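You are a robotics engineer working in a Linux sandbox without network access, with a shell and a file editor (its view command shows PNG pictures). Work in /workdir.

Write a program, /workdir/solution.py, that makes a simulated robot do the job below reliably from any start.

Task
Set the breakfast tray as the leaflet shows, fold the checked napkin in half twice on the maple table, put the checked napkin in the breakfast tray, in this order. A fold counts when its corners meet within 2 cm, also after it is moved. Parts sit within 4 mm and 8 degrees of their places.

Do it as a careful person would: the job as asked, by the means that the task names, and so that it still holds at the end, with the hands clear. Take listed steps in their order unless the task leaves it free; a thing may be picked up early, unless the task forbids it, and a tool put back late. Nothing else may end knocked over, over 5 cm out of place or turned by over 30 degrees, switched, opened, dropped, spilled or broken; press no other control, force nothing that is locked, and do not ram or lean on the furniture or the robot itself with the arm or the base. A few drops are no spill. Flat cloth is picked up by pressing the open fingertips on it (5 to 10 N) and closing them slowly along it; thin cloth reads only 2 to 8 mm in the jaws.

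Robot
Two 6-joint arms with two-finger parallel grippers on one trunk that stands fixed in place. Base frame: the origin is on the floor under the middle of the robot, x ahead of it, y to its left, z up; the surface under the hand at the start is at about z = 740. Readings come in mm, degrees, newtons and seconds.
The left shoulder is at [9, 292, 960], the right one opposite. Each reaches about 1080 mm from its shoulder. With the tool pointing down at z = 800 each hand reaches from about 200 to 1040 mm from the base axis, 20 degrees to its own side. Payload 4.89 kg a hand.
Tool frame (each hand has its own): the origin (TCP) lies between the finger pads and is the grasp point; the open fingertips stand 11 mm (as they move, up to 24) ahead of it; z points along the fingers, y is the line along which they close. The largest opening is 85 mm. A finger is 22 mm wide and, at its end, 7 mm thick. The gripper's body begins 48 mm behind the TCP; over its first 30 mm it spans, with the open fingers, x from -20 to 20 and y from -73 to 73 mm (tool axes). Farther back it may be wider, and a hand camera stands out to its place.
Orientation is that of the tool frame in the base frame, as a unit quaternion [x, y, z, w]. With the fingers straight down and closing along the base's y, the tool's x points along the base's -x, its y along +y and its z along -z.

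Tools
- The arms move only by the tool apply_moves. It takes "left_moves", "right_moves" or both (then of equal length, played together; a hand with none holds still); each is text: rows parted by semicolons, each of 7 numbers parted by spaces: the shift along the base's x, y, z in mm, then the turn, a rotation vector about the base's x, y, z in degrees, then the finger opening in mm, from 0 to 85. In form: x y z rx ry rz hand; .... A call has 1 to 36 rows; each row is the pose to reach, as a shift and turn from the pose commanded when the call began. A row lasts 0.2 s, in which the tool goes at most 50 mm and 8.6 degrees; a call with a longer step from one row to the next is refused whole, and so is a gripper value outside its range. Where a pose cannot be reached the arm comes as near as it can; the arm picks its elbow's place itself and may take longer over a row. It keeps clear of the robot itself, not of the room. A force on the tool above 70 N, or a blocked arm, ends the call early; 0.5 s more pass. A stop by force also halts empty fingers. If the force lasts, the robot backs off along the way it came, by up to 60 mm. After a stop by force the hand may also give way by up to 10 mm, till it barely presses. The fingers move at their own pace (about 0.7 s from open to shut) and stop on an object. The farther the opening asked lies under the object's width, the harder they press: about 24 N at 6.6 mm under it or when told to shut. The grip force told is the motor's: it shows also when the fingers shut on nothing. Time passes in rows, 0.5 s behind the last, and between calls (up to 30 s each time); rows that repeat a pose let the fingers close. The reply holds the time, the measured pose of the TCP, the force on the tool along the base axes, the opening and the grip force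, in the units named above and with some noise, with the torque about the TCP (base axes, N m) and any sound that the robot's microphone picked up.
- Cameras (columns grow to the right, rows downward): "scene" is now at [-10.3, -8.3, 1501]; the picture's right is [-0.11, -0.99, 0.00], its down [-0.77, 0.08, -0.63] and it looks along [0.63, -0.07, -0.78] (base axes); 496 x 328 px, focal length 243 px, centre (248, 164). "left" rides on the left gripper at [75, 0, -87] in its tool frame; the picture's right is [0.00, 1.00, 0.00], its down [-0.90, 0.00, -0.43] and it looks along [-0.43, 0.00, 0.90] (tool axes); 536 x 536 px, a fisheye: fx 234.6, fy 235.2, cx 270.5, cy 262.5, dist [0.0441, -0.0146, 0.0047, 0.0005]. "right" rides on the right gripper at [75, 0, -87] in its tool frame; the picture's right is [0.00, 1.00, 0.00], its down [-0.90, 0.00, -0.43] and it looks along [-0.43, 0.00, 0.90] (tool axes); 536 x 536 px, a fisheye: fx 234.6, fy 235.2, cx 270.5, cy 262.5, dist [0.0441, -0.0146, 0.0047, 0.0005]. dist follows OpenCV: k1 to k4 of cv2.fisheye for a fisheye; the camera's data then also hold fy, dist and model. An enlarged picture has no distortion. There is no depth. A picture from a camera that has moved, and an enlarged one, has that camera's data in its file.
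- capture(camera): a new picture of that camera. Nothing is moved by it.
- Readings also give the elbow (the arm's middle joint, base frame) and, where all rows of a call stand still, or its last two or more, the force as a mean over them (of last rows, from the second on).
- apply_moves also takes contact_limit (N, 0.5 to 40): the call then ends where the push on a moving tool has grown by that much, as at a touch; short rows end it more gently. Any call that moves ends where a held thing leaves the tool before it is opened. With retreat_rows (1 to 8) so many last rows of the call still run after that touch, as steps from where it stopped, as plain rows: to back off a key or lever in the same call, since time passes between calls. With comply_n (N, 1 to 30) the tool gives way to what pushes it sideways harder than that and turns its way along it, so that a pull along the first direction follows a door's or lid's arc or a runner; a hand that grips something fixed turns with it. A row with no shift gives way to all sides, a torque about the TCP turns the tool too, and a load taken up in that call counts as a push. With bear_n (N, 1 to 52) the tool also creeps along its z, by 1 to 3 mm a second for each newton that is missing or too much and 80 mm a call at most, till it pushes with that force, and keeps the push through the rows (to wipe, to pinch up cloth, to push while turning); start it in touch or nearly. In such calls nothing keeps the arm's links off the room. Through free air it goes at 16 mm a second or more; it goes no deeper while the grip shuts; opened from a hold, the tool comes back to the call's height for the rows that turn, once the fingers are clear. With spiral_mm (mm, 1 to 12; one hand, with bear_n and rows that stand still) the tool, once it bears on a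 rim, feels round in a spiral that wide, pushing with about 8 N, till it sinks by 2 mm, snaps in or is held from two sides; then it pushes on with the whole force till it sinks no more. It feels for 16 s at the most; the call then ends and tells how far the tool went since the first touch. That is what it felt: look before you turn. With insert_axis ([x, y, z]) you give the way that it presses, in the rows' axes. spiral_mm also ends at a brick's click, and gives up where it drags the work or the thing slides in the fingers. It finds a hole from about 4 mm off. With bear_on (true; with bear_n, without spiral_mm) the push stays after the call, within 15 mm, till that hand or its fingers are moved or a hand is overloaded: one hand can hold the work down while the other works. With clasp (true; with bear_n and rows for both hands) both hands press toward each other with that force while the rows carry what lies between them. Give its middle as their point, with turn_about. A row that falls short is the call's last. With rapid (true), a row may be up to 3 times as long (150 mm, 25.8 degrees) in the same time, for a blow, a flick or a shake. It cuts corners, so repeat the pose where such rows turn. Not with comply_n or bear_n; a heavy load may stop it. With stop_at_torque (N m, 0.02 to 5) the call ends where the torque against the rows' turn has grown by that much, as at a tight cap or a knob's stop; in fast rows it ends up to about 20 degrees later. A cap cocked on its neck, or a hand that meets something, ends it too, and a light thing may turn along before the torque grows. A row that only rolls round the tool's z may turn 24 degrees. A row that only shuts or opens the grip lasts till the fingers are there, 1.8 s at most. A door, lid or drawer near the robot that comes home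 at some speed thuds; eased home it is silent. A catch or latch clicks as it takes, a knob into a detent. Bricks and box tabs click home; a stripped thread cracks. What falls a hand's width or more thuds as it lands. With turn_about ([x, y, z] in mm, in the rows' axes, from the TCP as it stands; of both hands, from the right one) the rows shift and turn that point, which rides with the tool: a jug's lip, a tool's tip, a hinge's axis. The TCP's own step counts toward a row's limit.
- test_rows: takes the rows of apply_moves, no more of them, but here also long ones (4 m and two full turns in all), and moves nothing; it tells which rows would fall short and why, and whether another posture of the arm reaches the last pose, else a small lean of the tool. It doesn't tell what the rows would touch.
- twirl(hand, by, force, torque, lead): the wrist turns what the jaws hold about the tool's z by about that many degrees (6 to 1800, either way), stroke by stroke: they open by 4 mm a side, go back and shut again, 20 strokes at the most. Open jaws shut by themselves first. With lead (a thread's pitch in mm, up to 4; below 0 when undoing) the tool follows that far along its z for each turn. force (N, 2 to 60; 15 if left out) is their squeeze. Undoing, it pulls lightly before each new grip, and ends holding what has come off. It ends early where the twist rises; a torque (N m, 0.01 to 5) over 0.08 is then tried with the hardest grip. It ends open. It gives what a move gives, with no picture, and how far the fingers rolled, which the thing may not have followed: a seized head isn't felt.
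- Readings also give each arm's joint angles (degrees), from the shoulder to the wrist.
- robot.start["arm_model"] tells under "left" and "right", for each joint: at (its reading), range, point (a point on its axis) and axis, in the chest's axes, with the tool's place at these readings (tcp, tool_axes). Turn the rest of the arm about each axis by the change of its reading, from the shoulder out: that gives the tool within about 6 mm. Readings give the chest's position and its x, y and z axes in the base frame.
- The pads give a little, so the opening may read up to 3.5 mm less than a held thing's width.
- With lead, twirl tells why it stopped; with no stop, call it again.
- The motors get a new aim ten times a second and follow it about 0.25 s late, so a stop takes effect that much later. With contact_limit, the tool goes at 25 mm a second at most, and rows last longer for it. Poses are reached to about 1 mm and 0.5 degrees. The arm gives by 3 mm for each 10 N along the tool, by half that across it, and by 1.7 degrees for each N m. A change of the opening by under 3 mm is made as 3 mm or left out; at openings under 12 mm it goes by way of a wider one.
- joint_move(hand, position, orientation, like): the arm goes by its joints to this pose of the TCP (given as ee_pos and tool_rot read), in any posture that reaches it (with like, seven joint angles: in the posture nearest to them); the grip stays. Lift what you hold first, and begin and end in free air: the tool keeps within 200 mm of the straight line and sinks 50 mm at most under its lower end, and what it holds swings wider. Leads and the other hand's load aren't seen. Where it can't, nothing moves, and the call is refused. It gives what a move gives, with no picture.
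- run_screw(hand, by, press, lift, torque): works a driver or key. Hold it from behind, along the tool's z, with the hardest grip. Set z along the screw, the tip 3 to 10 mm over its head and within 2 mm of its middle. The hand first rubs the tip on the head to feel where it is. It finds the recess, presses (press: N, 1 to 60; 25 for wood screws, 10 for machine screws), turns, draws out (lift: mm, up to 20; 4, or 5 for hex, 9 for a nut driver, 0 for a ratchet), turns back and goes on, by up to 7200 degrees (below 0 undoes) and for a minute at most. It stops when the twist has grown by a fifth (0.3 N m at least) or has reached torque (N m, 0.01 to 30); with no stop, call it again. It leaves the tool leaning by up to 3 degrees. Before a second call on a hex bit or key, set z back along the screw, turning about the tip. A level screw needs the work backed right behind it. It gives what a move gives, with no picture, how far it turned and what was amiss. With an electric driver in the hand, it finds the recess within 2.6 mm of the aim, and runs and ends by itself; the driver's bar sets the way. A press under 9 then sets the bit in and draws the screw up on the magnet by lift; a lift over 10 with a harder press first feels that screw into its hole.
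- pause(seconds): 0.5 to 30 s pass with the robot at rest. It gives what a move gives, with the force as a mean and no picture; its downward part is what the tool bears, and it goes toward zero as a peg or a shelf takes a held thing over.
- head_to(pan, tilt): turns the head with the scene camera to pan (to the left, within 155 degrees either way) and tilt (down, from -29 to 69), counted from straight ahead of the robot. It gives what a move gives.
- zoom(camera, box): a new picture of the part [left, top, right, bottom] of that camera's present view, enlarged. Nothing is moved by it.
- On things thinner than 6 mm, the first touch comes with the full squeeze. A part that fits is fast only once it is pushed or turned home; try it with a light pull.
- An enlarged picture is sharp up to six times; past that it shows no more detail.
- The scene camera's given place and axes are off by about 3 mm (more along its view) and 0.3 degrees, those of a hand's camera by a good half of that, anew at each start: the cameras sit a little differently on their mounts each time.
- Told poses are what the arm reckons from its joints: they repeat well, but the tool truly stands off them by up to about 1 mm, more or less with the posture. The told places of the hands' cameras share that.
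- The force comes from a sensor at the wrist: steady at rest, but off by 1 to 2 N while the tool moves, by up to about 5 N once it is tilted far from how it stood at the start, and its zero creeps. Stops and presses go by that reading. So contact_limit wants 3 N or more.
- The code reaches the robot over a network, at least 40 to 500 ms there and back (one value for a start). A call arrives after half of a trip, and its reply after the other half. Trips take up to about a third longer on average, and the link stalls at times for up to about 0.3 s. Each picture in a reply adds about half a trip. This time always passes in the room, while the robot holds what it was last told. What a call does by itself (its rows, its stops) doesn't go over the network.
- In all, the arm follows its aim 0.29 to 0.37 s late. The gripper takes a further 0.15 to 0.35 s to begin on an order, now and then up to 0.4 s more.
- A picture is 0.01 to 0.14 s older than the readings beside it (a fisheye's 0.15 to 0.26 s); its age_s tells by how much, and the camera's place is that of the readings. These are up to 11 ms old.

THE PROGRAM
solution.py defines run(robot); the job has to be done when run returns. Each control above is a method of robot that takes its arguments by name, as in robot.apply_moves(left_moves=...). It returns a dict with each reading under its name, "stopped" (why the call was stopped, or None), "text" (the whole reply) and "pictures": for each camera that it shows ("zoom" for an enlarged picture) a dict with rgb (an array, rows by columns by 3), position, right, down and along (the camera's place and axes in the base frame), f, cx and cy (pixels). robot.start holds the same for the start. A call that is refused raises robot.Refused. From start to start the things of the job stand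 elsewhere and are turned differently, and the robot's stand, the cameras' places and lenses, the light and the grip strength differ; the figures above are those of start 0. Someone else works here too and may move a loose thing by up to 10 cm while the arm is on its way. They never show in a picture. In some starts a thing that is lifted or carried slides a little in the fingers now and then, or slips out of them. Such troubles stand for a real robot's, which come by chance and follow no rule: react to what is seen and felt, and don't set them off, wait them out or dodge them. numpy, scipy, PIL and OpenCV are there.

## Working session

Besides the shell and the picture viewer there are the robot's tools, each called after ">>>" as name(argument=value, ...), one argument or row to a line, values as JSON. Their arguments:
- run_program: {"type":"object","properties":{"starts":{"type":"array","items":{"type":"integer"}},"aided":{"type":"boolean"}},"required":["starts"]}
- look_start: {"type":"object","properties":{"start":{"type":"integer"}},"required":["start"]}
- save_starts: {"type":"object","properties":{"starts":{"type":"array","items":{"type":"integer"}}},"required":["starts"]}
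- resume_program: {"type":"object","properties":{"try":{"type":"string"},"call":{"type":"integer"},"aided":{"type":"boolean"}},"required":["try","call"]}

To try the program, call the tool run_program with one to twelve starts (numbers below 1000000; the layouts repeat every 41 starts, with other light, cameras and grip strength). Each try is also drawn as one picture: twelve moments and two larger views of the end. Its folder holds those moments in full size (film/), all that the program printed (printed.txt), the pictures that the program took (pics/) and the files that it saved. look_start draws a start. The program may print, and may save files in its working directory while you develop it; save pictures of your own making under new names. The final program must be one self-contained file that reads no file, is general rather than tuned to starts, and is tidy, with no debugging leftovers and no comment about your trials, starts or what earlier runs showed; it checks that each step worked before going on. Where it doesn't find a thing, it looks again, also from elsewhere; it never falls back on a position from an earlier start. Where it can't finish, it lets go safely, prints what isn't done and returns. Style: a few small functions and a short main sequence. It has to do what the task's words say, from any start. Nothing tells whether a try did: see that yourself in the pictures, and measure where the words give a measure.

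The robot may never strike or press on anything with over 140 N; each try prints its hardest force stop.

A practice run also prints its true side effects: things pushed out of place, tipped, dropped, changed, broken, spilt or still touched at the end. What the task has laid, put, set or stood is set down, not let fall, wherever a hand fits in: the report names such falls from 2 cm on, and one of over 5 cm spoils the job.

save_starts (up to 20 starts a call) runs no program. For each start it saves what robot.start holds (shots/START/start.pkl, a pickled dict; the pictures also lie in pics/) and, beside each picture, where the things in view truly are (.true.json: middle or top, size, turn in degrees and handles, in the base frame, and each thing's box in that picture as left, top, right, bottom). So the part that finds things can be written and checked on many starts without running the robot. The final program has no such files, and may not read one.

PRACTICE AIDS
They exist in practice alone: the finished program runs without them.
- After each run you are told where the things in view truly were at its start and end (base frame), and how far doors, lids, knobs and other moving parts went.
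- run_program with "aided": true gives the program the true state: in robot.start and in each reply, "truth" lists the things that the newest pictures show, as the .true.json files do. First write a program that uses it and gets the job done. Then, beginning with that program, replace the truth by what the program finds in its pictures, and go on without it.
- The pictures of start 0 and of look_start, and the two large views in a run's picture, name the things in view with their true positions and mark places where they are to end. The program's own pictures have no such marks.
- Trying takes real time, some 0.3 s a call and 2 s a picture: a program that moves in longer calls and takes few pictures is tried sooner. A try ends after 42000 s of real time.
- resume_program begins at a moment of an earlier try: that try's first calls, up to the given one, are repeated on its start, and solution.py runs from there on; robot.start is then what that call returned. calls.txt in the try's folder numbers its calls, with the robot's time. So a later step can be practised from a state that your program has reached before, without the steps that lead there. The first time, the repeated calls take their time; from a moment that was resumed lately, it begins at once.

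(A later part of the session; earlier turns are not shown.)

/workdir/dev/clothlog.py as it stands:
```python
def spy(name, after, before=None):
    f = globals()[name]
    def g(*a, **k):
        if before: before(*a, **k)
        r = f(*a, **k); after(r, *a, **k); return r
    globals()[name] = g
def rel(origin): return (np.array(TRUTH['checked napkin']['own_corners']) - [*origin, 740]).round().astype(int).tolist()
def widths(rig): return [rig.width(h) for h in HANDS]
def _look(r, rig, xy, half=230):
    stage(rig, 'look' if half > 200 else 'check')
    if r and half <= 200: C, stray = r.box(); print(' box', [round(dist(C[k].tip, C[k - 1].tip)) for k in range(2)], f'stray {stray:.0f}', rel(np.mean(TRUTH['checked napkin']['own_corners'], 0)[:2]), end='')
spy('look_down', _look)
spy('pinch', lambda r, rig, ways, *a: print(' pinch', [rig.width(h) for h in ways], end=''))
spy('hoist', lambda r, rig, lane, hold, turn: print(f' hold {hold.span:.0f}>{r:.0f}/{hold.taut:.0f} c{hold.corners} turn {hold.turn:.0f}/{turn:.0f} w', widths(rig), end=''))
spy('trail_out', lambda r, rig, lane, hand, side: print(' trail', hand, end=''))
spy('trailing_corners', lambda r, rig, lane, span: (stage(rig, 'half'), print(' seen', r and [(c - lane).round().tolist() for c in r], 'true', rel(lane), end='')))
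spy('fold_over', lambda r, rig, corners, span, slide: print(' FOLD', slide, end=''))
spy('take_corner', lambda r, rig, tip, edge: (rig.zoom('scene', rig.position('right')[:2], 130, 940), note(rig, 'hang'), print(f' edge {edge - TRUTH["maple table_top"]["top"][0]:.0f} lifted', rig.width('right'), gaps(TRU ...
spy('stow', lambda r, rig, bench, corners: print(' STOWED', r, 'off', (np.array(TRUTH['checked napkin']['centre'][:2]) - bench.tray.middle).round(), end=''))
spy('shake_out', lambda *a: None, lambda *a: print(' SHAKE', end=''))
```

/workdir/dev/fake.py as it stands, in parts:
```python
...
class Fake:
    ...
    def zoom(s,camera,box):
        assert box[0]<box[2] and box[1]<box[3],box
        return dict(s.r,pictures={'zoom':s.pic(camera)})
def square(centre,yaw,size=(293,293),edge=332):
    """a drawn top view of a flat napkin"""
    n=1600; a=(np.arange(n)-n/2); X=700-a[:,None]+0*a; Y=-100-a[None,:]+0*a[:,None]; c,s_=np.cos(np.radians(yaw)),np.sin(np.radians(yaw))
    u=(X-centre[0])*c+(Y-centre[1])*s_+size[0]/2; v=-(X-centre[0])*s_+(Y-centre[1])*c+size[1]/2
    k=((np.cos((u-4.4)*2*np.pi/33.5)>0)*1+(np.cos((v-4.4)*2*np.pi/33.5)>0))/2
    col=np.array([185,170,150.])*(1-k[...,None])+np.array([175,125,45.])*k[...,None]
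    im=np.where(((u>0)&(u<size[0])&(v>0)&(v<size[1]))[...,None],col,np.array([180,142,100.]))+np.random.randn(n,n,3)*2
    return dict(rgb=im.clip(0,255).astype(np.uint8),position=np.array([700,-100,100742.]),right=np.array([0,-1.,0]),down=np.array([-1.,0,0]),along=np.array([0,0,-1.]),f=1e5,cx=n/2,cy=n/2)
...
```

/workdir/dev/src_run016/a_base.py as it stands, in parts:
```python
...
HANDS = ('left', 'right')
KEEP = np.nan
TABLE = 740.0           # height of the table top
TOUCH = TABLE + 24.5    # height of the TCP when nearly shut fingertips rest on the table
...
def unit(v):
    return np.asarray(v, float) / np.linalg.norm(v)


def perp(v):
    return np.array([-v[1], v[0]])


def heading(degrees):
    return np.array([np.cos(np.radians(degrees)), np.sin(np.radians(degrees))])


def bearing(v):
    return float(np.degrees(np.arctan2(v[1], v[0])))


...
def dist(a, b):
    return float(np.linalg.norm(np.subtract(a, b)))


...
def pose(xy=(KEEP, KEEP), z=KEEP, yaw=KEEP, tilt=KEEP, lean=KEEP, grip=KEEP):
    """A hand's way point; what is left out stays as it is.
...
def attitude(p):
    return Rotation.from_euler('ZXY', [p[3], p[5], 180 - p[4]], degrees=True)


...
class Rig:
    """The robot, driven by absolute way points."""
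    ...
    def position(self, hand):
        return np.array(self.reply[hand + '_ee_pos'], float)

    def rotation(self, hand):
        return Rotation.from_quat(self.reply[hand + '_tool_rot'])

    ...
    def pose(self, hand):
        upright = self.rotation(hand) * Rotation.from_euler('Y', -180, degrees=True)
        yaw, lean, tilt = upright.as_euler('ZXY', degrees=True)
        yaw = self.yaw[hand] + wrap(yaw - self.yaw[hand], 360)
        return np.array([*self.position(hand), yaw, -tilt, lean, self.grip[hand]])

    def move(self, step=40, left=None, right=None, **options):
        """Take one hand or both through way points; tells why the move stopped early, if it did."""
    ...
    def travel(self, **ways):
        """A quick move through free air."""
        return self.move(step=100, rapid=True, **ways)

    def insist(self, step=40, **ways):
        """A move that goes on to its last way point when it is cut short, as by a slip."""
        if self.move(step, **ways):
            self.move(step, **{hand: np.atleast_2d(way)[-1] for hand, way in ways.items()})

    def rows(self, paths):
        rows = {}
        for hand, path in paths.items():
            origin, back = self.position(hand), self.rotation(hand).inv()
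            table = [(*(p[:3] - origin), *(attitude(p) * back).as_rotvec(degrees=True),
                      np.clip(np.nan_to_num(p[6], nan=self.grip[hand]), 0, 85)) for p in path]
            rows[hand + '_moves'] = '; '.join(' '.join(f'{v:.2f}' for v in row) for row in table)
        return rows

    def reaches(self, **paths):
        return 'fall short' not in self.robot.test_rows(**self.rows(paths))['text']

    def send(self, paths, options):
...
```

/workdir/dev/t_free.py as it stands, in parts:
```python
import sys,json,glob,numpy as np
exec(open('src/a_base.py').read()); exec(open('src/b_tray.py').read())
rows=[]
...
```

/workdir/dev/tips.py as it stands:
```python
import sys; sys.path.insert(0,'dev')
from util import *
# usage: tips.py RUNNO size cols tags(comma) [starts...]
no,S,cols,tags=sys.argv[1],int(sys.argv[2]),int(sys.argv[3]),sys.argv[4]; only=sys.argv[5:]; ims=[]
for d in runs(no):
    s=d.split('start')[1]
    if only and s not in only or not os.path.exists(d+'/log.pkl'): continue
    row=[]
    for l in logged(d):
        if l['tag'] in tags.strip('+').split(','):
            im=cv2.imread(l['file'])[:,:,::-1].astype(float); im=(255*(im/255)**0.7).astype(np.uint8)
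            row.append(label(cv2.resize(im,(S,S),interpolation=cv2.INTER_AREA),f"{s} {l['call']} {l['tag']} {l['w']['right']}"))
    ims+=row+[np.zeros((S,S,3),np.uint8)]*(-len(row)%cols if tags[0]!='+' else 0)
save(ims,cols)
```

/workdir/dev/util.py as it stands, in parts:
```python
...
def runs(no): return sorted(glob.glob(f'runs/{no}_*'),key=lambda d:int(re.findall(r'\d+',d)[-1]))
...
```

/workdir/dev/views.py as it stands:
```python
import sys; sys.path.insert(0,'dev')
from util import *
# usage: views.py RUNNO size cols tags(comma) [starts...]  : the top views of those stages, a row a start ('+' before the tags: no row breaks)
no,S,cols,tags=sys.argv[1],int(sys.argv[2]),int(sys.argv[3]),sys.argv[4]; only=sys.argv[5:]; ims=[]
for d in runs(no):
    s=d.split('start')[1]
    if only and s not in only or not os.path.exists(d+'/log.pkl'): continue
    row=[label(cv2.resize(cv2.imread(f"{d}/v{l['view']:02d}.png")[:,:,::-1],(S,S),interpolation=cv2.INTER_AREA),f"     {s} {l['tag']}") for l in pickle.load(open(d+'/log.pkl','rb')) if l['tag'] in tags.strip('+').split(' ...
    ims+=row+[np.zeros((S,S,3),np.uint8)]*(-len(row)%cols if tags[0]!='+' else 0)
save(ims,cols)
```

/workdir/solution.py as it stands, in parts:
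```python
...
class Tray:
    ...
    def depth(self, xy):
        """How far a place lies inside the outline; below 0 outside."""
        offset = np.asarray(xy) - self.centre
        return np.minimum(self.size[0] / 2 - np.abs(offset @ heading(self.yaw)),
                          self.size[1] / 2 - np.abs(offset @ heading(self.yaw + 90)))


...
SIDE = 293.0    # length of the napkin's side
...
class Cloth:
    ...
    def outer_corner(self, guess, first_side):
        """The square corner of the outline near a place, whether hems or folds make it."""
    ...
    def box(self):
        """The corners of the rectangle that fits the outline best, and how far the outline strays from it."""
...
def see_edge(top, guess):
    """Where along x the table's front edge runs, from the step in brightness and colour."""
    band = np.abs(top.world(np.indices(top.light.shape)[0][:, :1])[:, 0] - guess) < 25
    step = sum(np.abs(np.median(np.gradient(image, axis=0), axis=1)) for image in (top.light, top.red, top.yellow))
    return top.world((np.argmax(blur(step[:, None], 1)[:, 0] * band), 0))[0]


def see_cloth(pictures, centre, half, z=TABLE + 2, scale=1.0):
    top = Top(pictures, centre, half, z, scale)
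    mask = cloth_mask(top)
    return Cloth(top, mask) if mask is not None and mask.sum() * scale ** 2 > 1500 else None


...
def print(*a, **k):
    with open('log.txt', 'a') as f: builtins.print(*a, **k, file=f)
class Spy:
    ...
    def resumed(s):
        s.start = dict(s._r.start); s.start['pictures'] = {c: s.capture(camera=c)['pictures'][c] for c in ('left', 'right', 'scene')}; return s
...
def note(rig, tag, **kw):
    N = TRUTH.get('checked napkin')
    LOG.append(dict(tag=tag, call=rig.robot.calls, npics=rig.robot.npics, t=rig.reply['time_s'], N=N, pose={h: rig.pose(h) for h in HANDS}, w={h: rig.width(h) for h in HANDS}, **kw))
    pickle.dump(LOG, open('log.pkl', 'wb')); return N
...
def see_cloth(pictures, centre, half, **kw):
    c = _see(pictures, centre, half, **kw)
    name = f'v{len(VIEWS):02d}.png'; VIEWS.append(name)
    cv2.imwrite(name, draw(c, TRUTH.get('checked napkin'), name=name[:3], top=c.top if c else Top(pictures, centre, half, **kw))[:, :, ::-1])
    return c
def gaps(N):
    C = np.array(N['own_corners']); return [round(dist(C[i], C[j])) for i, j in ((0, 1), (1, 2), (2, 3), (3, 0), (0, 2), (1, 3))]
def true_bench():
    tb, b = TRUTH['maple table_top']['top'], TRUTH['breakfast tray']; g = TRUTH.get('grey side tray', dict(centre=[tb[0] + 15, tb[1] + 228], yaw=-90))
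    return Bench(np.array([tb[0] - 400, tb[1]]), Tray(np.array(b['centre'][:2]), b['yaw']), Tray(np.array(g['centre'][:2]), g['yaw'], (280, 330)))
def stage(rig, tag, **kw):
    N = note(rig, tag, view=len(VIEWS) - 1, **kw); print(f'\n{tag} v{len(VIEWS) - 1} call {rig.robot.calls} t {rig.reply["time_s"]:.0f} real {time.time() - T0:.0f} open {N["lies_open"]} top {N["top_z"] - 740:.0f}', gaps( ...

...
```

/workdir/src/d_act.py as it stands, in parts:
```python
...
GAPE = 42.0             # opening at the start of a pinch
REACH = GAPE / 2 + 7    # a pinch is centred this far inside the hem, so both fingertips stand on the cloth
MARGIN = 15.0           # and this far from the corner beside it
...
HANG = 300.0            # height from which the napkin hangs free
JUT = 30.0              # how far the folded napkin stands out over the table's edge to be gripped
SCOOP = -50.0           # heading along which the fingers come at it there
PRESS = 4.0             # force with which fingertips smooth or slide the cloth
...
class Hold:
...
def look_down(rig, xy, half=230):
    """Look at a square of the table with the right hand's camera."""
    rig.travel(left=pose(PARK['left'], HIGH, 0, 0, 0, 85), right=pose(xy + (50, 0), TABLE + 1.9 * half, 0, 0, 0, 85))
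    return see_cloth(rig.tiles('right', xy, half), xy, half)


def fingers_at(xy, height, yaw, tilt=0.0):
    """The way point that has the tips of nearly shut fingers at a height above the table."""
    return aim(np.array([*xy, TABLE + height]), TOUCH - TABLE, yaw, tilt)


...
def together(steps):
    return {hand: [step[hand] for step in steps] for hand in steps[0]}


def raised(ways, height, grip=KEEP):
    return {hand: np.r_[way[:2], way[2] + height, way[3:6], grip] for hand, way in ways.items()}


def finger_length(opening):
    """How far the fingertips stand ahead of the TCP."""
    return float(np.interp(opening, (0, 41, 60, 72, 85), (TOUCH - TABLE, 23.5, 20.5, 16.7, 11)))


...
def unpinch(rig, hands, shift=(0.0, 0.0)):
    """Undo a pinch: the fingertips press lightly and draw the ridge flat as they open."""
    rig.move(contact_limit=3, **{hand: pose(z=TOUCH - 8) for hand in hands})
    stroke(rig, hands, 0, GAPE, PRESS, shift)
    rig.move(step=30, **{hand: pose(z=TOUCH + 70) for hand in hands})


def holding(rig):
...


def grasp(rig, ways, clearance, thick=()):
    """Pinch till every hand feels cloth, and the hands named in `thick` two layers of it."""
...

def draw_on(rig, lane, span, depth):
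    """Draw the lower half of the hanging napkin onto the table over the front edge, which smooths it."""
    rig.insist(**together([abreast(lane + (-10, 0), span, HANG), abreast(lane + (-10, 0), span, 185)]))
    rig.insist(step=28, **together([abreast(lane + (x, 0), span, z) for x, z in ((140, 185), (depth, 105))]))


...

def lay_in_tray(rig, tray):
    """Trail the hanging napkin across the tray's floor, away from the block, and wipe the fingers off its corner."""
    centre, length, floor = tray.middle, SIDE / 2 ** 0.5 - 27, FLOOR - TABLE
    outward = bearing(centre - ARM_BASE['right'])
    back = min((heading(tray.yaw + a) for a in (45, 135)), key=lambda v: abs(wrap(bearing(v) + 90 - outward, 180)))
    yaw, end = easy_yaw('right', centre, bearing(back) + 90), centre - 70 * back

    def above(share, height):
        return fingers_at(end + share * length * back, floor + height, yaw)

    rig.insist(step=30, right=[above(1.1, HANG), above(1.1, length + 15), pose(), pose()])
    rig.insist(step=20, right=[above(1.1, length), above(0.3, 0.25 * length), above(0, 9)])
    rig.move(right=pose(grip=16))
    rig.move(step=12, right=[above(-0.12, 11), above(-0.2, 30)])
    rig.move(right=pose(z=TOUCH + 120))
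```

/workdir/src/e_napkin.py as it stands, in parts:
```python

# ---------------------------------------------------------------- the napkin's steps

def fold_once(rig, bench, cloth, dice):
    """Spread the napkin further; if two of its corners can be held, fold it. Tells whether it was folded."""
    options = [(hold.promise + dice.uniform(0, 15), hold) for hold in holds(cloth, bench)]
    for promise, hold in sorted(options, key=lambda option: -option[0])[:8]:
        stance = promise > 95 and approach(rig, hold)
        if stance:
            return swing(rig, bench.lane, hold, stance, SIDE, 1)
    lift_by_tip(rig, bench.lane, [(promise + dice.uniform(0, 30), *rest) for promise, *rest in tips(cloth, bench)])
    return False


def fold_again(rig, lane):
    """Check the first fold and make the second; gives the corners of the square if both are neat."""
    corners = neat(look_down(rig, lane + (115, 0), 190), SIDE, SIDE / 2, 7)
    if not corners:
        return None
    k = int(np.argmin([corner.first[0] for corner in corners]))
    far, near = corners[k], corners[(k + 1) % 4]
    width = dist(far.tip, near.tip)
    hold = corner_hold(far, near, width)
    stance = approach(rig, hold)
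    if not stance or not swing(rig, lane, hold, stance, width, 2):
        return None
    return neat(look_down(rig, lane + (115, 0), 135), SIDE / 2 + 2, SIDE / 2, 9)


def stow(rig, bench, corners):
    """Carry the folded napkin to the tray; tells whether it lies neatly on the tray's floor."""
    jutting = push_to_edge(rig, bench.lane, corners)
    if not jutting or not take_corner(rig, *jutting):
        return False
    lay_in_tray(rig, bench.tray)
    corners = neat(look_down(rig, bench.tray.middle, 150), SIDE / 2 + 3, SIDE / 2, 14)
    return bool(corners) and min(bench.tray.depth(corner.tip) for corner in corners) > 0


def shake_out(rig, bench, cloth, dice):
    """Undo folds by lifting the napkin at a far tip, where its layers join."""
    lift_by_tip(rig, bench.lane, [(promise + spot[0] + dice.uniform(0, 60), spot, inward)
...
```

```bash
cd /workdir; mkdir -p dev/src_run019; cp src/*.py dev/src_run019/; python - <<'E'
a=open('src/a_base.py').read()
old=a[a.index("    def rows(self, paths):"):a.index("    def reaches(")]
new='''    def rows(self, paths):
        rows = {}
        for hand, path in paths.items():
            origin, back, turn, table = self.position(hand), self.rotation(hand).inv(), np.zeros(3), []
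            for way in path:
                short = (attitude(way) * back).as_rotvec(degrees=True)
                turn = min(short, short * (1 - 360 / max(np.linalg.norm(short), 1)), key=lambda v: dist(v, turn))
                table.append((*(way[:3] - origin), *turn, np.clip(np.nan_to_num(way[6], nan=self.grip[hand]), 0, 85)))
            rows[hand + '_moves'] = '; '.join(' '.join(f'{v:.2f}' for v in row) for row in table)
        return rows

'''
a=a.replace(old,new).replace("KEEP = np.nan\n","SIGN = {'left': 1, 'right': -1}\nKEEP = np.nan\n")
open('src/a_base.py','w').write(a)
s=open('src/d_act.py').read()
s=s.replace("JUT = 30.0 ","JUT = 33.0 ").replace("SCOOP = -50.0           # heading along which the fingers come at it there","SCOOP = 50.0            # the fingers come at it there this far turned to their hand's own side\nASIDE = 118.0           # and at least this far from the middle, where the arm has room")
old=s[s.index("def draw_on("):s.index("def lay_in_tray(")]
new='''def draw_on(rig, lane, stance, depth):
    """Draw the lower half of the hanging napkin onto the table over the front edge, which smooths it."""
    rig.insist(**together([stance(lane + (-10, 0), HANG), stance(lane + (-10, 0), 185)]))
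    rig.insist(step=28, **together([stance(lane + (x, 0), z) for x, z in ((140, 185), (depth, 105))]))


def lay_down(rig, lane, stance):
    """Leave the held border on the napkin, well behind the one that lies in front."""
    rig.insist(step=30, **together([stance(lane + (x, 0), z) for x, z in ((230, 100), (205, 50), (168, 14))]))
    rig.move(**{hand: pose(grip=GAPE) for hand in HANDS})
    rig.move(step=30, **{hand: pose(z=TOUCH + 90) for hand in HANDS})


def trailing_corners(rig, lane, length):
    """The two corners that lie on the table, that far apart, while the opposite border is held; the left one first."""
    tips = []
    for hand, first_side in (('left', heading(-90)), ('right', heading(0))):
        guess = lane + (50, SIGN[hand] * length / 2)
        cloth = see_cloth([rig.zoom(hand, guess, 90)], guess, 90)
        corner = cloth and cloth.outer_corner(guess, first_side)
        if not corner:
            return None
        tips.append(corner.tip)
    return tips if abs(dist(*tips) - length) < 11 else None


def fold_over(rig, lane, stance, length):
    """Lay out the hanging napkin and, if it lies true, bring the held corners down on the lying ones."""
    draw_on(rig, lane, stance, 210)
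    tips = len(holding(rig)) == 2 and trailing_corners(rig, lane, length)
    if not tips:
        lay_down(rig, lane, stance)
        return False
    middle, turn = np.mean(tips, 0), bearing(tips[0] - tips[1]) - 90
    rig.insist(step=20, **together([stance(middle + x * heading(turn), z, turn)
                                    for x, z in ((120, 95), (60, 55), (REACH, 25), (REACH, 10))]))
    return True


def wipe_off(rig, hand, outward):
    """Let go of a corner that is held by its faces and stroke it down."""
    way = rig.pose(hand)
    rig.move(**{hand: pose(grip=16)})
    rig.move(step=12, **{hand: [pose(way[:2] + d * outward, way[2] + z) for d, z in ((24, 2), (38, 20))]})
    rig.move(**{hand: pose(z=way[2] + 100)})


def neat(cloth, length, width, slack):
    """The corners of the napkin if it lies as a rectangle of that size."""
    if cloth is None:
        return None
    corners, stray = cloth.box()
    sides = sorted(dist(corners[k].tip, corners[k + 1].tip) for k in range(2))
    return corners if max(abs(sides[1] - length), abs(sides[0] - width), stray - 3) < slack else None


def slide(rig, spot, yaw, goal, turned):
    """Press two fingertips on the folded napkin and slide it."""
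    ways = {'right': fingers_at(spot, 0, yaw)}
    rig.travel(**raised(ways, 90, 80))
    rig.move(**raised(ways, 4))
    rig.move(contact_limit=3, **raised(ways, -20))
    rig.move(step=12, bear_n=PRESS, right=[pose(spot), pose(spot), pose(goal, yaw=turned)])
    rig.move(step=30, right=pose(z=TOUCH + 60))


def push_to_edge(rig, hand, edge, corners, skew):
    """Slide the folded napkin till the near corner that a hand is to take juts out, with the napkin turned by `skew`.

    Tells where that corner and the one behind it are, and where along x the edge runs.
    """
    side, width = SIGN[hand], None
    for _ in range(4):
        inward = max((corner.first for corner in corners), key=lambda way: way[0])
        tips = np.array([corner.tip for corner in corners])
        far, width = tips[np.argmax(tips @ (inward - side * perp(inward)))], width or np.ptp(tips @ inward)
        tip = far - width * inward
        if abs(edge - tip[0] - JUT) < 6 and side * tip[1] > ASIDE - 10:
            return tip, far, edge
        goal, ahead = np.array([edge - JUT, side * ASIDE]), heading(skew)
        slide(rig, tip + 75 * inward + side * 70 * perp(inward), bearing(inward),
              goal + 75 * ahead + side * 70 * perp(ahead), skew)
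        length = np.ptp(tips @ perp(inward))
        cloth = look_down(rig, goal + 70 * ahead + side * length / 2 * perp(ahead), 60 + length / 2)
        corners = neat(cloth, length, width - 4, 14)
        if not corners:
            break
        edge = see_edge(cloth.top, edge)
    return None


def under(hand, xy, height, lean, opening):
    """The way point of a leaning hand that has its lower fingertip at a place."""
    side = SIGN[hand]
    way = pose(xy, TABLE + height, side * (SCOOP - 90), 0, side * lean, opening)
    way[:3] -= attitude(way).apply([0, -side * opening / 2, finger_length(opening)])
    return way


def take_corner(rig, hand, tip, edge):
    """Grip all layers of a jutting corner by their faces; tells where the fingertips are, if they hold it."""
    ahead = heading(SIGN[hand] * SCOOP)
    spot = tip + ahead * (edge - 14 - tip[0]) / ahead[0]
    for lean in (55, 50, 45, 40):
        steps = [under(hand, spot, 110, 0, 75)] + [under(hand, spot - back * ahead, z, lean, 75)
                                                   for back, z in ((20, 50), (42, 10), (42, -30), (14, -36))]
        if rig.reaches(**{hand: steps}):
            break
    rig.travel(**{hand: steps[:2]})
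    rig.move(step=25, **{hand: steps[2:]})
    for _ in range(3):
        rise = [under(hand, spot, z, lean, opening) for z, opening in np.linspace((-36, 75), (6, 33), 7)]
        if not rig.move(contact_limit=4, **{hand: rise}):
            break
        spot = spot - (5, 0)
    rig.move(**{hand: [under(hand, spot, 6, lean, opening) for opening in (22, 11, 0)]})
    return spot if hand in holding(rig) else None


'''
s=s.replace(old,new)
old=s[s.index("    rig.move(right=pose(grip=16))\n    rig.move(step=12, right=[above(-0.12"):]
s=s.replace(old,"    wipe_off(rig, 'right', -back)\n")
open('src/d_act.py','w').write(s)
open('src/e_napkin.py','w').write('''

# ---------------------------------------------------------------- the napkin's steps

def fold_again(rig, edge, corners):
    """Make the second fold. The left hand grips the two open corners by their faces, the right one pinches the crease."""
    jutting = push_to_edge(rig, 'left', edge, corners, -15)
    if not jutting:
        return False
    tip, far, edge = jutting
    rig.travel(right=pose((edge + 200, -200), TOUCH + HANG, 90))
    near = take_corner(rig, 'left', tip, edge)
    if near is None:
        return False
    inward = unit(far - tip)
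    crease, turn = far - MARGIN * inward + REACH * perp(inward), bearing(inward) + 90
    ways = {'right': fingers_at(crease, 0, turn + 90, 12)}
    rig.travel(right=[fingers_at(crease + (60, 0), 220, turn + 90, 12), raised(ways, 110, GAPE)['right']])
    if not grasp(rig, ways, 10):
        return False
    span = (crease - near) @ inward

    def stance(middle, height, turn=0.0):
        side = heading(turn + 90) * span / 2
        return {'left': fingers_at(middle + side, height + min(20, height / 5), turn - 90, 25),
                'right': fingers_at(middle - side, height, turn + 90, 12 * abs(np.sin(np.radians(turn))))}

    lane = np.array([edge, -ASIDE - SIDE / 4])
    start, end = (near + crease) / 2 + (50, 20), lane + (80, 0)
    rig.insist(step=30, **together([stance(start + k * (end - start), 130 + k * (HANG - 130), turn * (1 - k))
                                    for k in np.linspace(0, 1, 5)]))
    if not fold_over(rig, lane, stance, dist(tip, far)):
        return False
    unpinch(rig, ['right'])
    wipe_off(rig, 'left', -heading(rig.pose('left')[3] + 90))
    return True


def stow(rig, bench, corners):
    """Carry the folded napkin to the tray; tells whether it lies neatly on the tray's floor."""
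    jutting = push_to_edge(rig, 'right', bench.front[0], corners, 0)
    spot = take_corner(rig, 'right', jutting[0], jutting[2]) if jutting else None
    if spot is None:
        return False
    ahead = heading(-SCOOP)
    rig.insist(step=25, right=[under('right', spot + 25 * ahead, 70, 35, 0),
                               fingers_at(spot + 110 * ahead, 200, 90 - SCOOP), pose(z=TOUCH + HANG)])
    lay_in_tray(rig, bench.tray)
    corners = neat(look_down(rig, bench.tray.middle, 150), SIDE / 2 + 3, SIDE / 2, 14)
    return bool(corners) and min(bench.tray.depth(corner.tip) for corner in corners) > 0
''')
open('dev/clothlog.py','w').write('''def spy(name, after, before=None):
    f = globals()[name]
    def g(*a, **k):
        if before: before(*a, **k)
        r = f(*a, **k); after(r, *a, **k); return r
    globals()[name] = g
def rel(origin): return str((np.array(TRUTH['checked napkin']['own_corners']) - [*origin, 740]).round().astype(int).tolist()).replace(' ', '')
def widths(rig): return [rig.width(h) for h in HANDS]
def truth(rig, tag, xy, z=760, camera='scene'):
    rig.zoom(camera, xy, 120 if camera == 'scene' else 70, z); N = note(rig, tag); C = np.array(N['own_corners'])
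    print(f'\\n {tag} t {rig.reply["time_s"]:.0f} w', widths(rig), gaps(N), rel(C.mean(0)[:2]), 'at', C.mean(0)[:2].round(), end='')
def _look(r, rig, xy, half=230):
    stage(rig, 'look' if half > 220 else 'check')
    if r and half <= 220: C, stray = r.box(); print(' box', [round(dist(C[k].tip, C[k - 1].tip)) for k in range(2)], f'stray {stray:.0f}', rel(np.mean(TRUTH['checked napkin']['own_corners'], 0)[:2]), end='')
spy('look_down', _look)
spy('pinch', lambda r, rig, ways, *a: print(' pinch', [rig.width(h) for h in ways], end=''))
spy('hoist', lambda r, rig, lane, hold, turn: print(f' hold {hold.span:.0f}>{r:.0f}/{hold.taut:.0f} c{hold.corners} turn {hold.turn:.0f}/{turn:.0f} w', widths(rig), end=''))
spy('trail_out', lambda r, rig, lane, hand, side: print(' trail', hand, end=''))
spy('trailing_corners', lambda r, rig, lane, span: (stage(rig, 'half'), print(' w', widths(rig), 'seen', r and [(c - lane).round().tolist() for c in r], 'true', rel(lane), end='')))
spy('push_to_edge', lambda r, *a: r and print(' tip', r[0].round(), f'edge {r[2] - TRUTH["maple table_top"]["top"][0] + 400:.0f}', rel(r[0]), end=''))
spy('take_corner', lambda r, rig, hand, tip, edge: truth(rig, 'scooped', tip, 745, hand))
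spy('stow', lambda r, rig, bench, corners: print(' STOWED', r, 'off', (np.array(TRUTH['checked napkin']['centre'][:2]) - bench.tray.middle).round(), end=''))
class Enough(Exception): pass
''')
open('dev/e14.py','w').write('''spy('draw_on', lambda *a: None, lambda rig, lane, stance, depth: truth(rig, 'hanging', lane + (80, 0), 930))
spy('fold_over', lambda r, rig, lane, *a: truth(rig, 'over', lane + (80, 0)))
def run(robot):
    rig = Rig(Spy(robot).resumed()); bench = true_bench(); lane = bench.lane; edge = lane[0]
    corners = neat(look_down(rig, lane + (115, 0), 190), SIDE, SIDE / 2, 9)
    centre = np.mean([c.tip for c in corners], 0); goal = np.array([centre[0], ASIDE + SIDE / 2])
    slide(rig, centre + (0, 90), 0, goal + (0, 90), 0)
    corners = neat(look_down(rig, goal, 190), SIDE, SIDE / 2, 12)
    if not fold_again(rig, edge, corners): return
    corners = neat(look_down(rig, np.array([edge + 105, -ASIDE - SIDE / 4]), 135), SIDE / 2, SIDE / 2, 20)
    if corners: stow(rig, bench, corners)
''')
E
dev/mk.sh dev/clothlog.py dev/e14.py; python -m pyflakes solution.py 2>/dev/null | head; python - <<'E'
import sys; sys.path.insert(0,'/workdir/dev')
import fake, importlib.util, os, tempfile, numpy as np
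spec=importlib.util.spec_from_file_location('sol','/workdir/solution.py'); m=importlib.util.module_from_spec(spec); spec.loader.exec_module(m)
os.chdir(tempfile.mkdtemp()); f=fake.Fake(21); e=322
H=m.heading; n=[0]
def scene(s,c):
    t=open('log.txt').read() if os.path.exists('log.txt') else ''; k=t.count('check')
    if 'hanging' in t and 'half' not in t: return fake.square((e+190,-191),0,(293,146))
    return [fake.square((e+110,-45),0,(146,293)),fake.square((e+110,264),0,(146,293)),fake.square(np.array([e-33,118])+73*H(-15)+146*H(75),-15,(146,293)),fake.square((e+105,-191),0,(146,146)),fake.square((e+40,-191),0,(146,146)),fake.square((652,-411),0,(146,146))][k]
f.scene=scene; m.see_edge=lambda top,g: g; m.Spy.keep=lambda s,r,k=m.Spy.keep: m.TRUTH or k(s,r); m.run(f); print(open('log.txt').read()[-1500:])
E
```

```text
18, 174, 137, 124, 155] box [291, 144] stray 1 [[38,63,6],[24,-49,1],[38,-61,1],[-98,47,1]] tip [290. 118.] edge 0 [[530,-279,6],[516,-391,1],[530,-403,1],[394,-295,1]]
 scooped t 33 w [np.float64(4.0), np.float64(89.0)] [113, 18, 174, 137, 124, 155] [[38,63,6],[24,-49,1],[38,-61,1],[-98,47,1]] at [ 782. -224.] pinch [np.float64(4.0)]
 hanging t 47 w [np.float64(4.0), np.float64(4.0)] [113, 18, 174, 137, 124, 155] [[38,63,6],[24,-49,1],[38,-61,1],[-98,47,1]] at [ 782. -224.]
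half v4 call 45 t 52 real 46 open 0.2 top 67 [113, 18, 174, 137, 124, 155] w [np.float64(4.0), np.float64(4.0)] seen [[44.0, 72.0], [44.0, -72.0]] true [[498,30,6],[484,-82,1],[498,-94,1],[362,14,1]]
 over t 55 w [np.float64(4.0), np.float64(4.0)] [113, 18, 174, 137, 124, 155] [[38,63,6],[24,-49,1],[38,-61,1],[-98,47,1]] at [ 782. -224.]
check v5 call 58 t 66 real 60 open 0.2 top 67 [113, 18, 174, 137, 124, 155] box [144, 143] stray 1 [[38,63,6],[24,-49,1],[38,-61,1],[-98,47,1]]
check v6 call 68 t 74 real 73 open 0.2 top 67 [113, 18, 174, 137, 124, 155] box [143, 143] stray 1 [[38,63,6],[24,-49,1],[38,-61,1],[-98,47,1]] tip [ 290. -120.] edge 0 [[530,-41,6],[516,-153,1],[530,-165,1],[394,-57,1]]
 scooped t 82 w [np.float64(89.0), np.float64(4.0)] [113, 18, 174, 137, 124, 155] [[38,63,6],[24,-49,1],[38,-61,1],[-98,47,1]] at [ 782. -224.]
check v7 call 85 t 99 real 89 open 0.2 top 67 [113, 18, 174, 137, 124, 155] box [144, 143] stray 1 [[38,63,6],[24,-49,1],[38,-61,1],[-98,47,1]] STOWED True off [122. 189.]
```

>>> resume_program(
  try="017_start21",
  call=60,
  aided=true,
)

```text
start 21: the program ran to its end; ended at 206 s after 87 calls; force stops 0; side effects: none; picture: runs/020_start21/film.png
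truly, at the start (base frame, mm): breakfast tray middle [691.0, -414.0, 751.0], turned -95.0 degrees; egg cup middle [737.0, 130.0, 766.0], turned -90.0 degrees; boiled egg middle [847.0, 131.0, 772.0], turned -90.0 degrees; egg cup middle [737.0, 50.0, 766.0], turned -90.0 degrees; boiled egg middle [847.0, 51.0, 772.0], turned -90.0 degrees; small salt shaker middle [652.0, 50.0, 772.0], turned -90.0 degrees; small pepper shaker middle [652.0, 130.0, 772.0], turned -90.0 degrees; checked napkin middle [774.0, -222.0, 764.0], its own corners [[820.0, -161.0, 746.0], [806.0, -273.0, 741.0], [820.0, -285.0, 741.0], [684.0, -177.0, 741.0]], 20% lying open; maple table top [722.0, -90.0, 740.0], turned -90.0 degrees; breakfast tray top [652.0, -411.0, 745.0], turned -95.0 degrees; grey side tray middle [757.0, 130.0, 749.0], turned -90.0 degrees
truly, at the end (base frame, mm): breakfast tray middle [691.0, -414.0, 751.0], turned -95.0 degrees; egg cup middle [737.0, 130.0, 766.0], turned -90.0 degrees; boiled egg middle [847.0, 131.0, 772.0], turned -90.0 degrees; egg cup middle [737.0, 50.0, 766.0], turned -90.0 degrees; boiled egg middle [847.0, 51.0, 772.0], turned -90.0 degrees; small salt shaker middle [652.0, 50.0, 772.0], turned -90.0 degrees; small pepper shaker middle [652.0, 130.0, 772.0], turned -90.0 degrees; checked napkin middle [641.0, -386.0, 749.0], its own corners [[591.0, -305.0, 750.0], [576.0, -330.0, 756.0], [578.0, -318.0, 756.0], [591.0, -311.0, 749.0]], 26% lying open; maple table top [722.0, -90.0, 740.0], turned -90.0 degrees; breakfast tray top [652.0, -411.0, 745.0], turned -95.0 degrees; teal t-shirt middle [705.0, 450.0, 777.0], its own corners (two of the hem, then the upper outer ends) [[623.0, 440.0, 746.0], [693.0, 454.0, 745.0], [752.0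, 352.0, 745.0], [647.0, 524.0, 745.0]], the middle of its top edge [794.0, 424.0, 746.0], 20% lying open; small white wash tub middle [707.0, 435.0, 782.0], turned -90.0 degrees; breakfast tray leaflet middle [1027.0, -170.0, 873.0], turned -90.0 degrees
```

```bash
cd /workdir; cat runs/020_start21/log.txt | sed 's/, /,/g' | cut -c1-400; python dev/views.py 020 300 6 +check,half; cp view/a.png view/b.png; python dev/tips.py 020 300 6 +scooped,hanging,over; python -c "
import cv2,numpy as np; cv2.imwrite('view/a.png',np.vstack([cv2.imread('view/b.png'),cv2.imread('view/a.png')]))"
```

```text
check v0 call 8 t 90 real 16 open 0.47 top 19 [2,290,6,287,291,286] box [293,140] stray 5 [[-2,-145,1],[0,-144,1],[2,146,1],[0,142,5]]
check v1 call 18 t 105 real 143 open 0.47 top 20 [3,291,6,286,290,287] box [295,141] stray 6 [[-4,-144,1],[-1,-145,1],[4,146,1],[2,142,5]]
check v2 call 28 t 116 real 223 open 0.48 top 19 [4,292,8,285,290,287] box [297,140] stray 9 [[-37,-138,-18],[-34,-141,-17],[37,142,1],[33,137,5]] tip [290. 119.] edge -1 [[6,3,-18],[9,0,-17],[80,283,1],[76,278,5]] [short: left : row 4 (row 4: the arm would meet the robot's body; short by 7.0 mm and 0.0 degrees ]
 scooped t 128 w [2.0,85.3] [9,289,8,281,287,283] [[-40,-135,24],[-32,-139,22],[38,140,1],[34,135,5]] at [332. 262.] pinch [2.4]
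 hanging t 144 w [2.0,2.4] [13,291,40,289,288,293] [[11,-12,341],[10,-25,343],[-30,14,57],[9,24,54]] at [ 390. -108.]
half v4 call 46 t 149 real 621 open 0.35 top 148 [13,239,11,245,237,247] w [2.0,2.4] seen [[17.0,99.0],[8.0,-47.0]] true [[211,71,146],[210,58,148],[18,94,11],[15,97,1]]
 over t 153 w [2.0,2.4] [12,45,8,50,45,51] [[18,2,37],[16,-10,38],[-16,2,8],[-16,5,1]] at [350. -99.]
check v5 call 59 t 165 real 824 open 0.27 top 24 [16,13,5,7,4,16] box [150,149] stray 5 [[4,3,7],[-7,-9,5],[1,1,5],[1,4,1]]
check v6 call 69 t 176 real 913 open 0.24 top 19 [22,10,16,25,14,19] box [149,139] stray 11 [[-4,4,-6],[-4,-8,-24],[-2,0,-19],[10,4,-27]] tip [ 287. -120.] edge 1 [[12,1,-6],[11,-12,-24],[13,-3,-19],[26,0,-27]] [short: right : row 4 (row 4: the arm would meet the robot's body; short by 7.0 mm and 0.0 degree ]
 scooped t 186 w [85.3,2.7] [33,14,11,22,22,25] [[2,16,28],[-11,-13,20],[0,-4,20],[10,0,16]] at [ 302. -126.]
check v7 call 87 t 205 real 1266 open 0.26 top 25 [30,12,16,6,19,25] box [150,151] stray 6 [[7,11,10],[-8,-14,16],[-6,-2,16],[7,5,9]] STOWED True off [-11.  25.]
```

View /workdir/view/a.png

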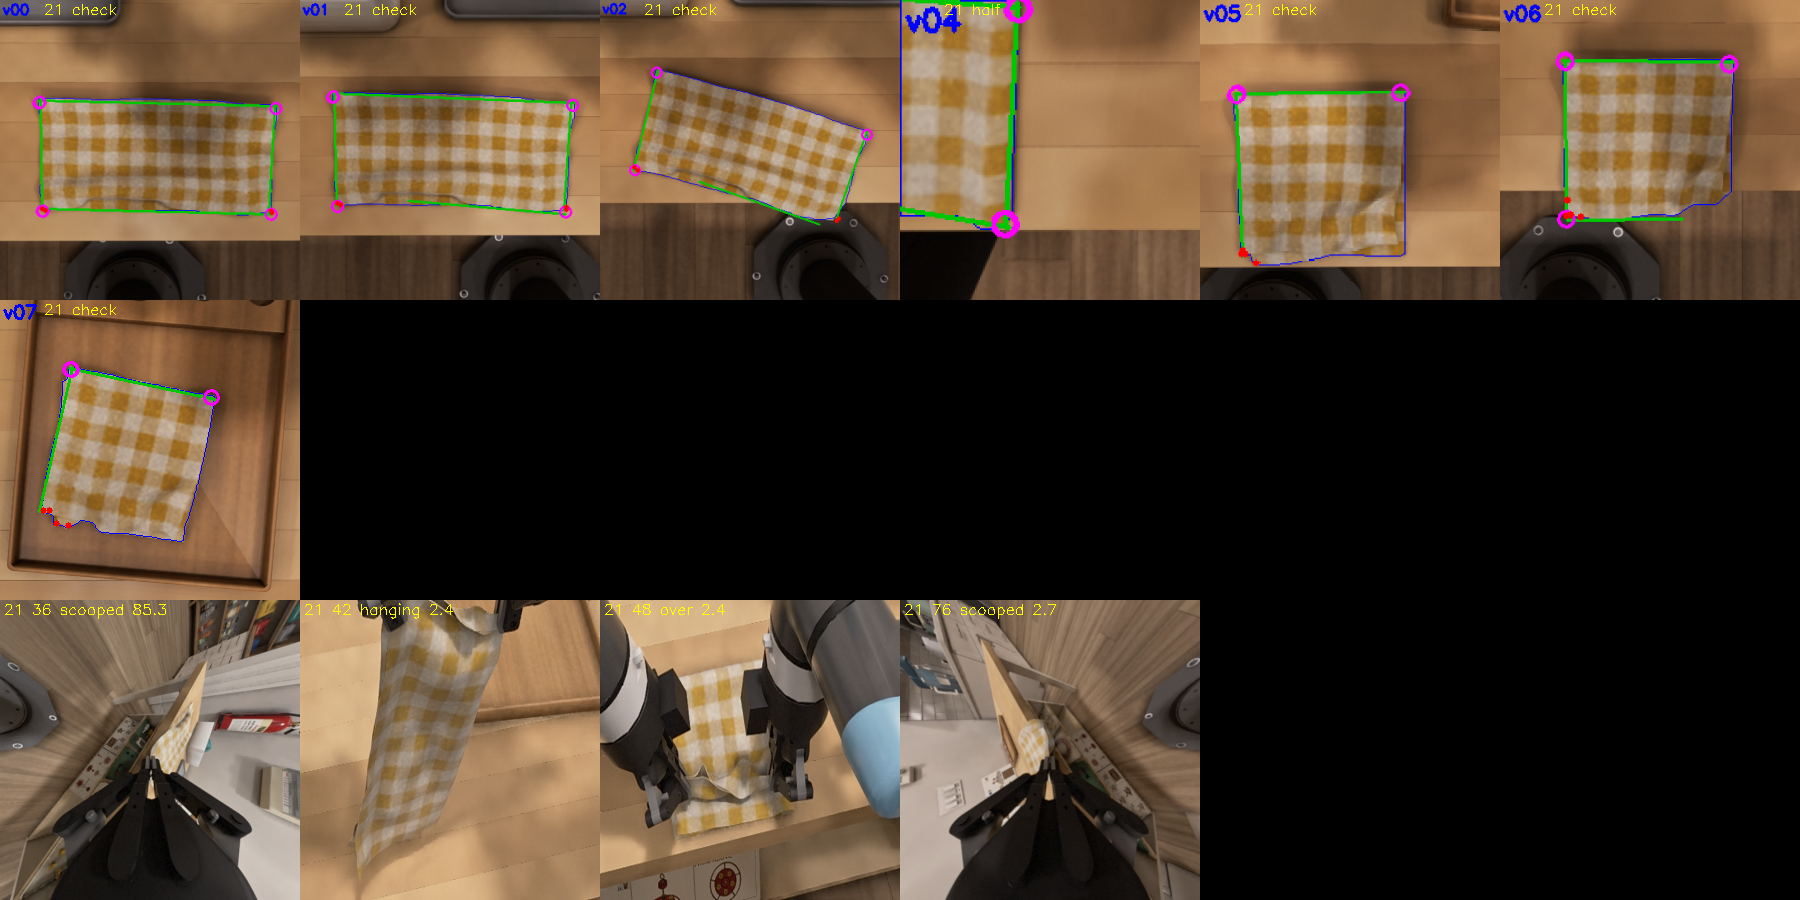

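```bash
cd /workdir
python dev/views.py 017 200 10 +look 2 19 24 28 33; cp view/a.png view/b.png; python dev/views.py 010 200 10 +look 2 7 19 24 28 14
```

```text
(no output)
```

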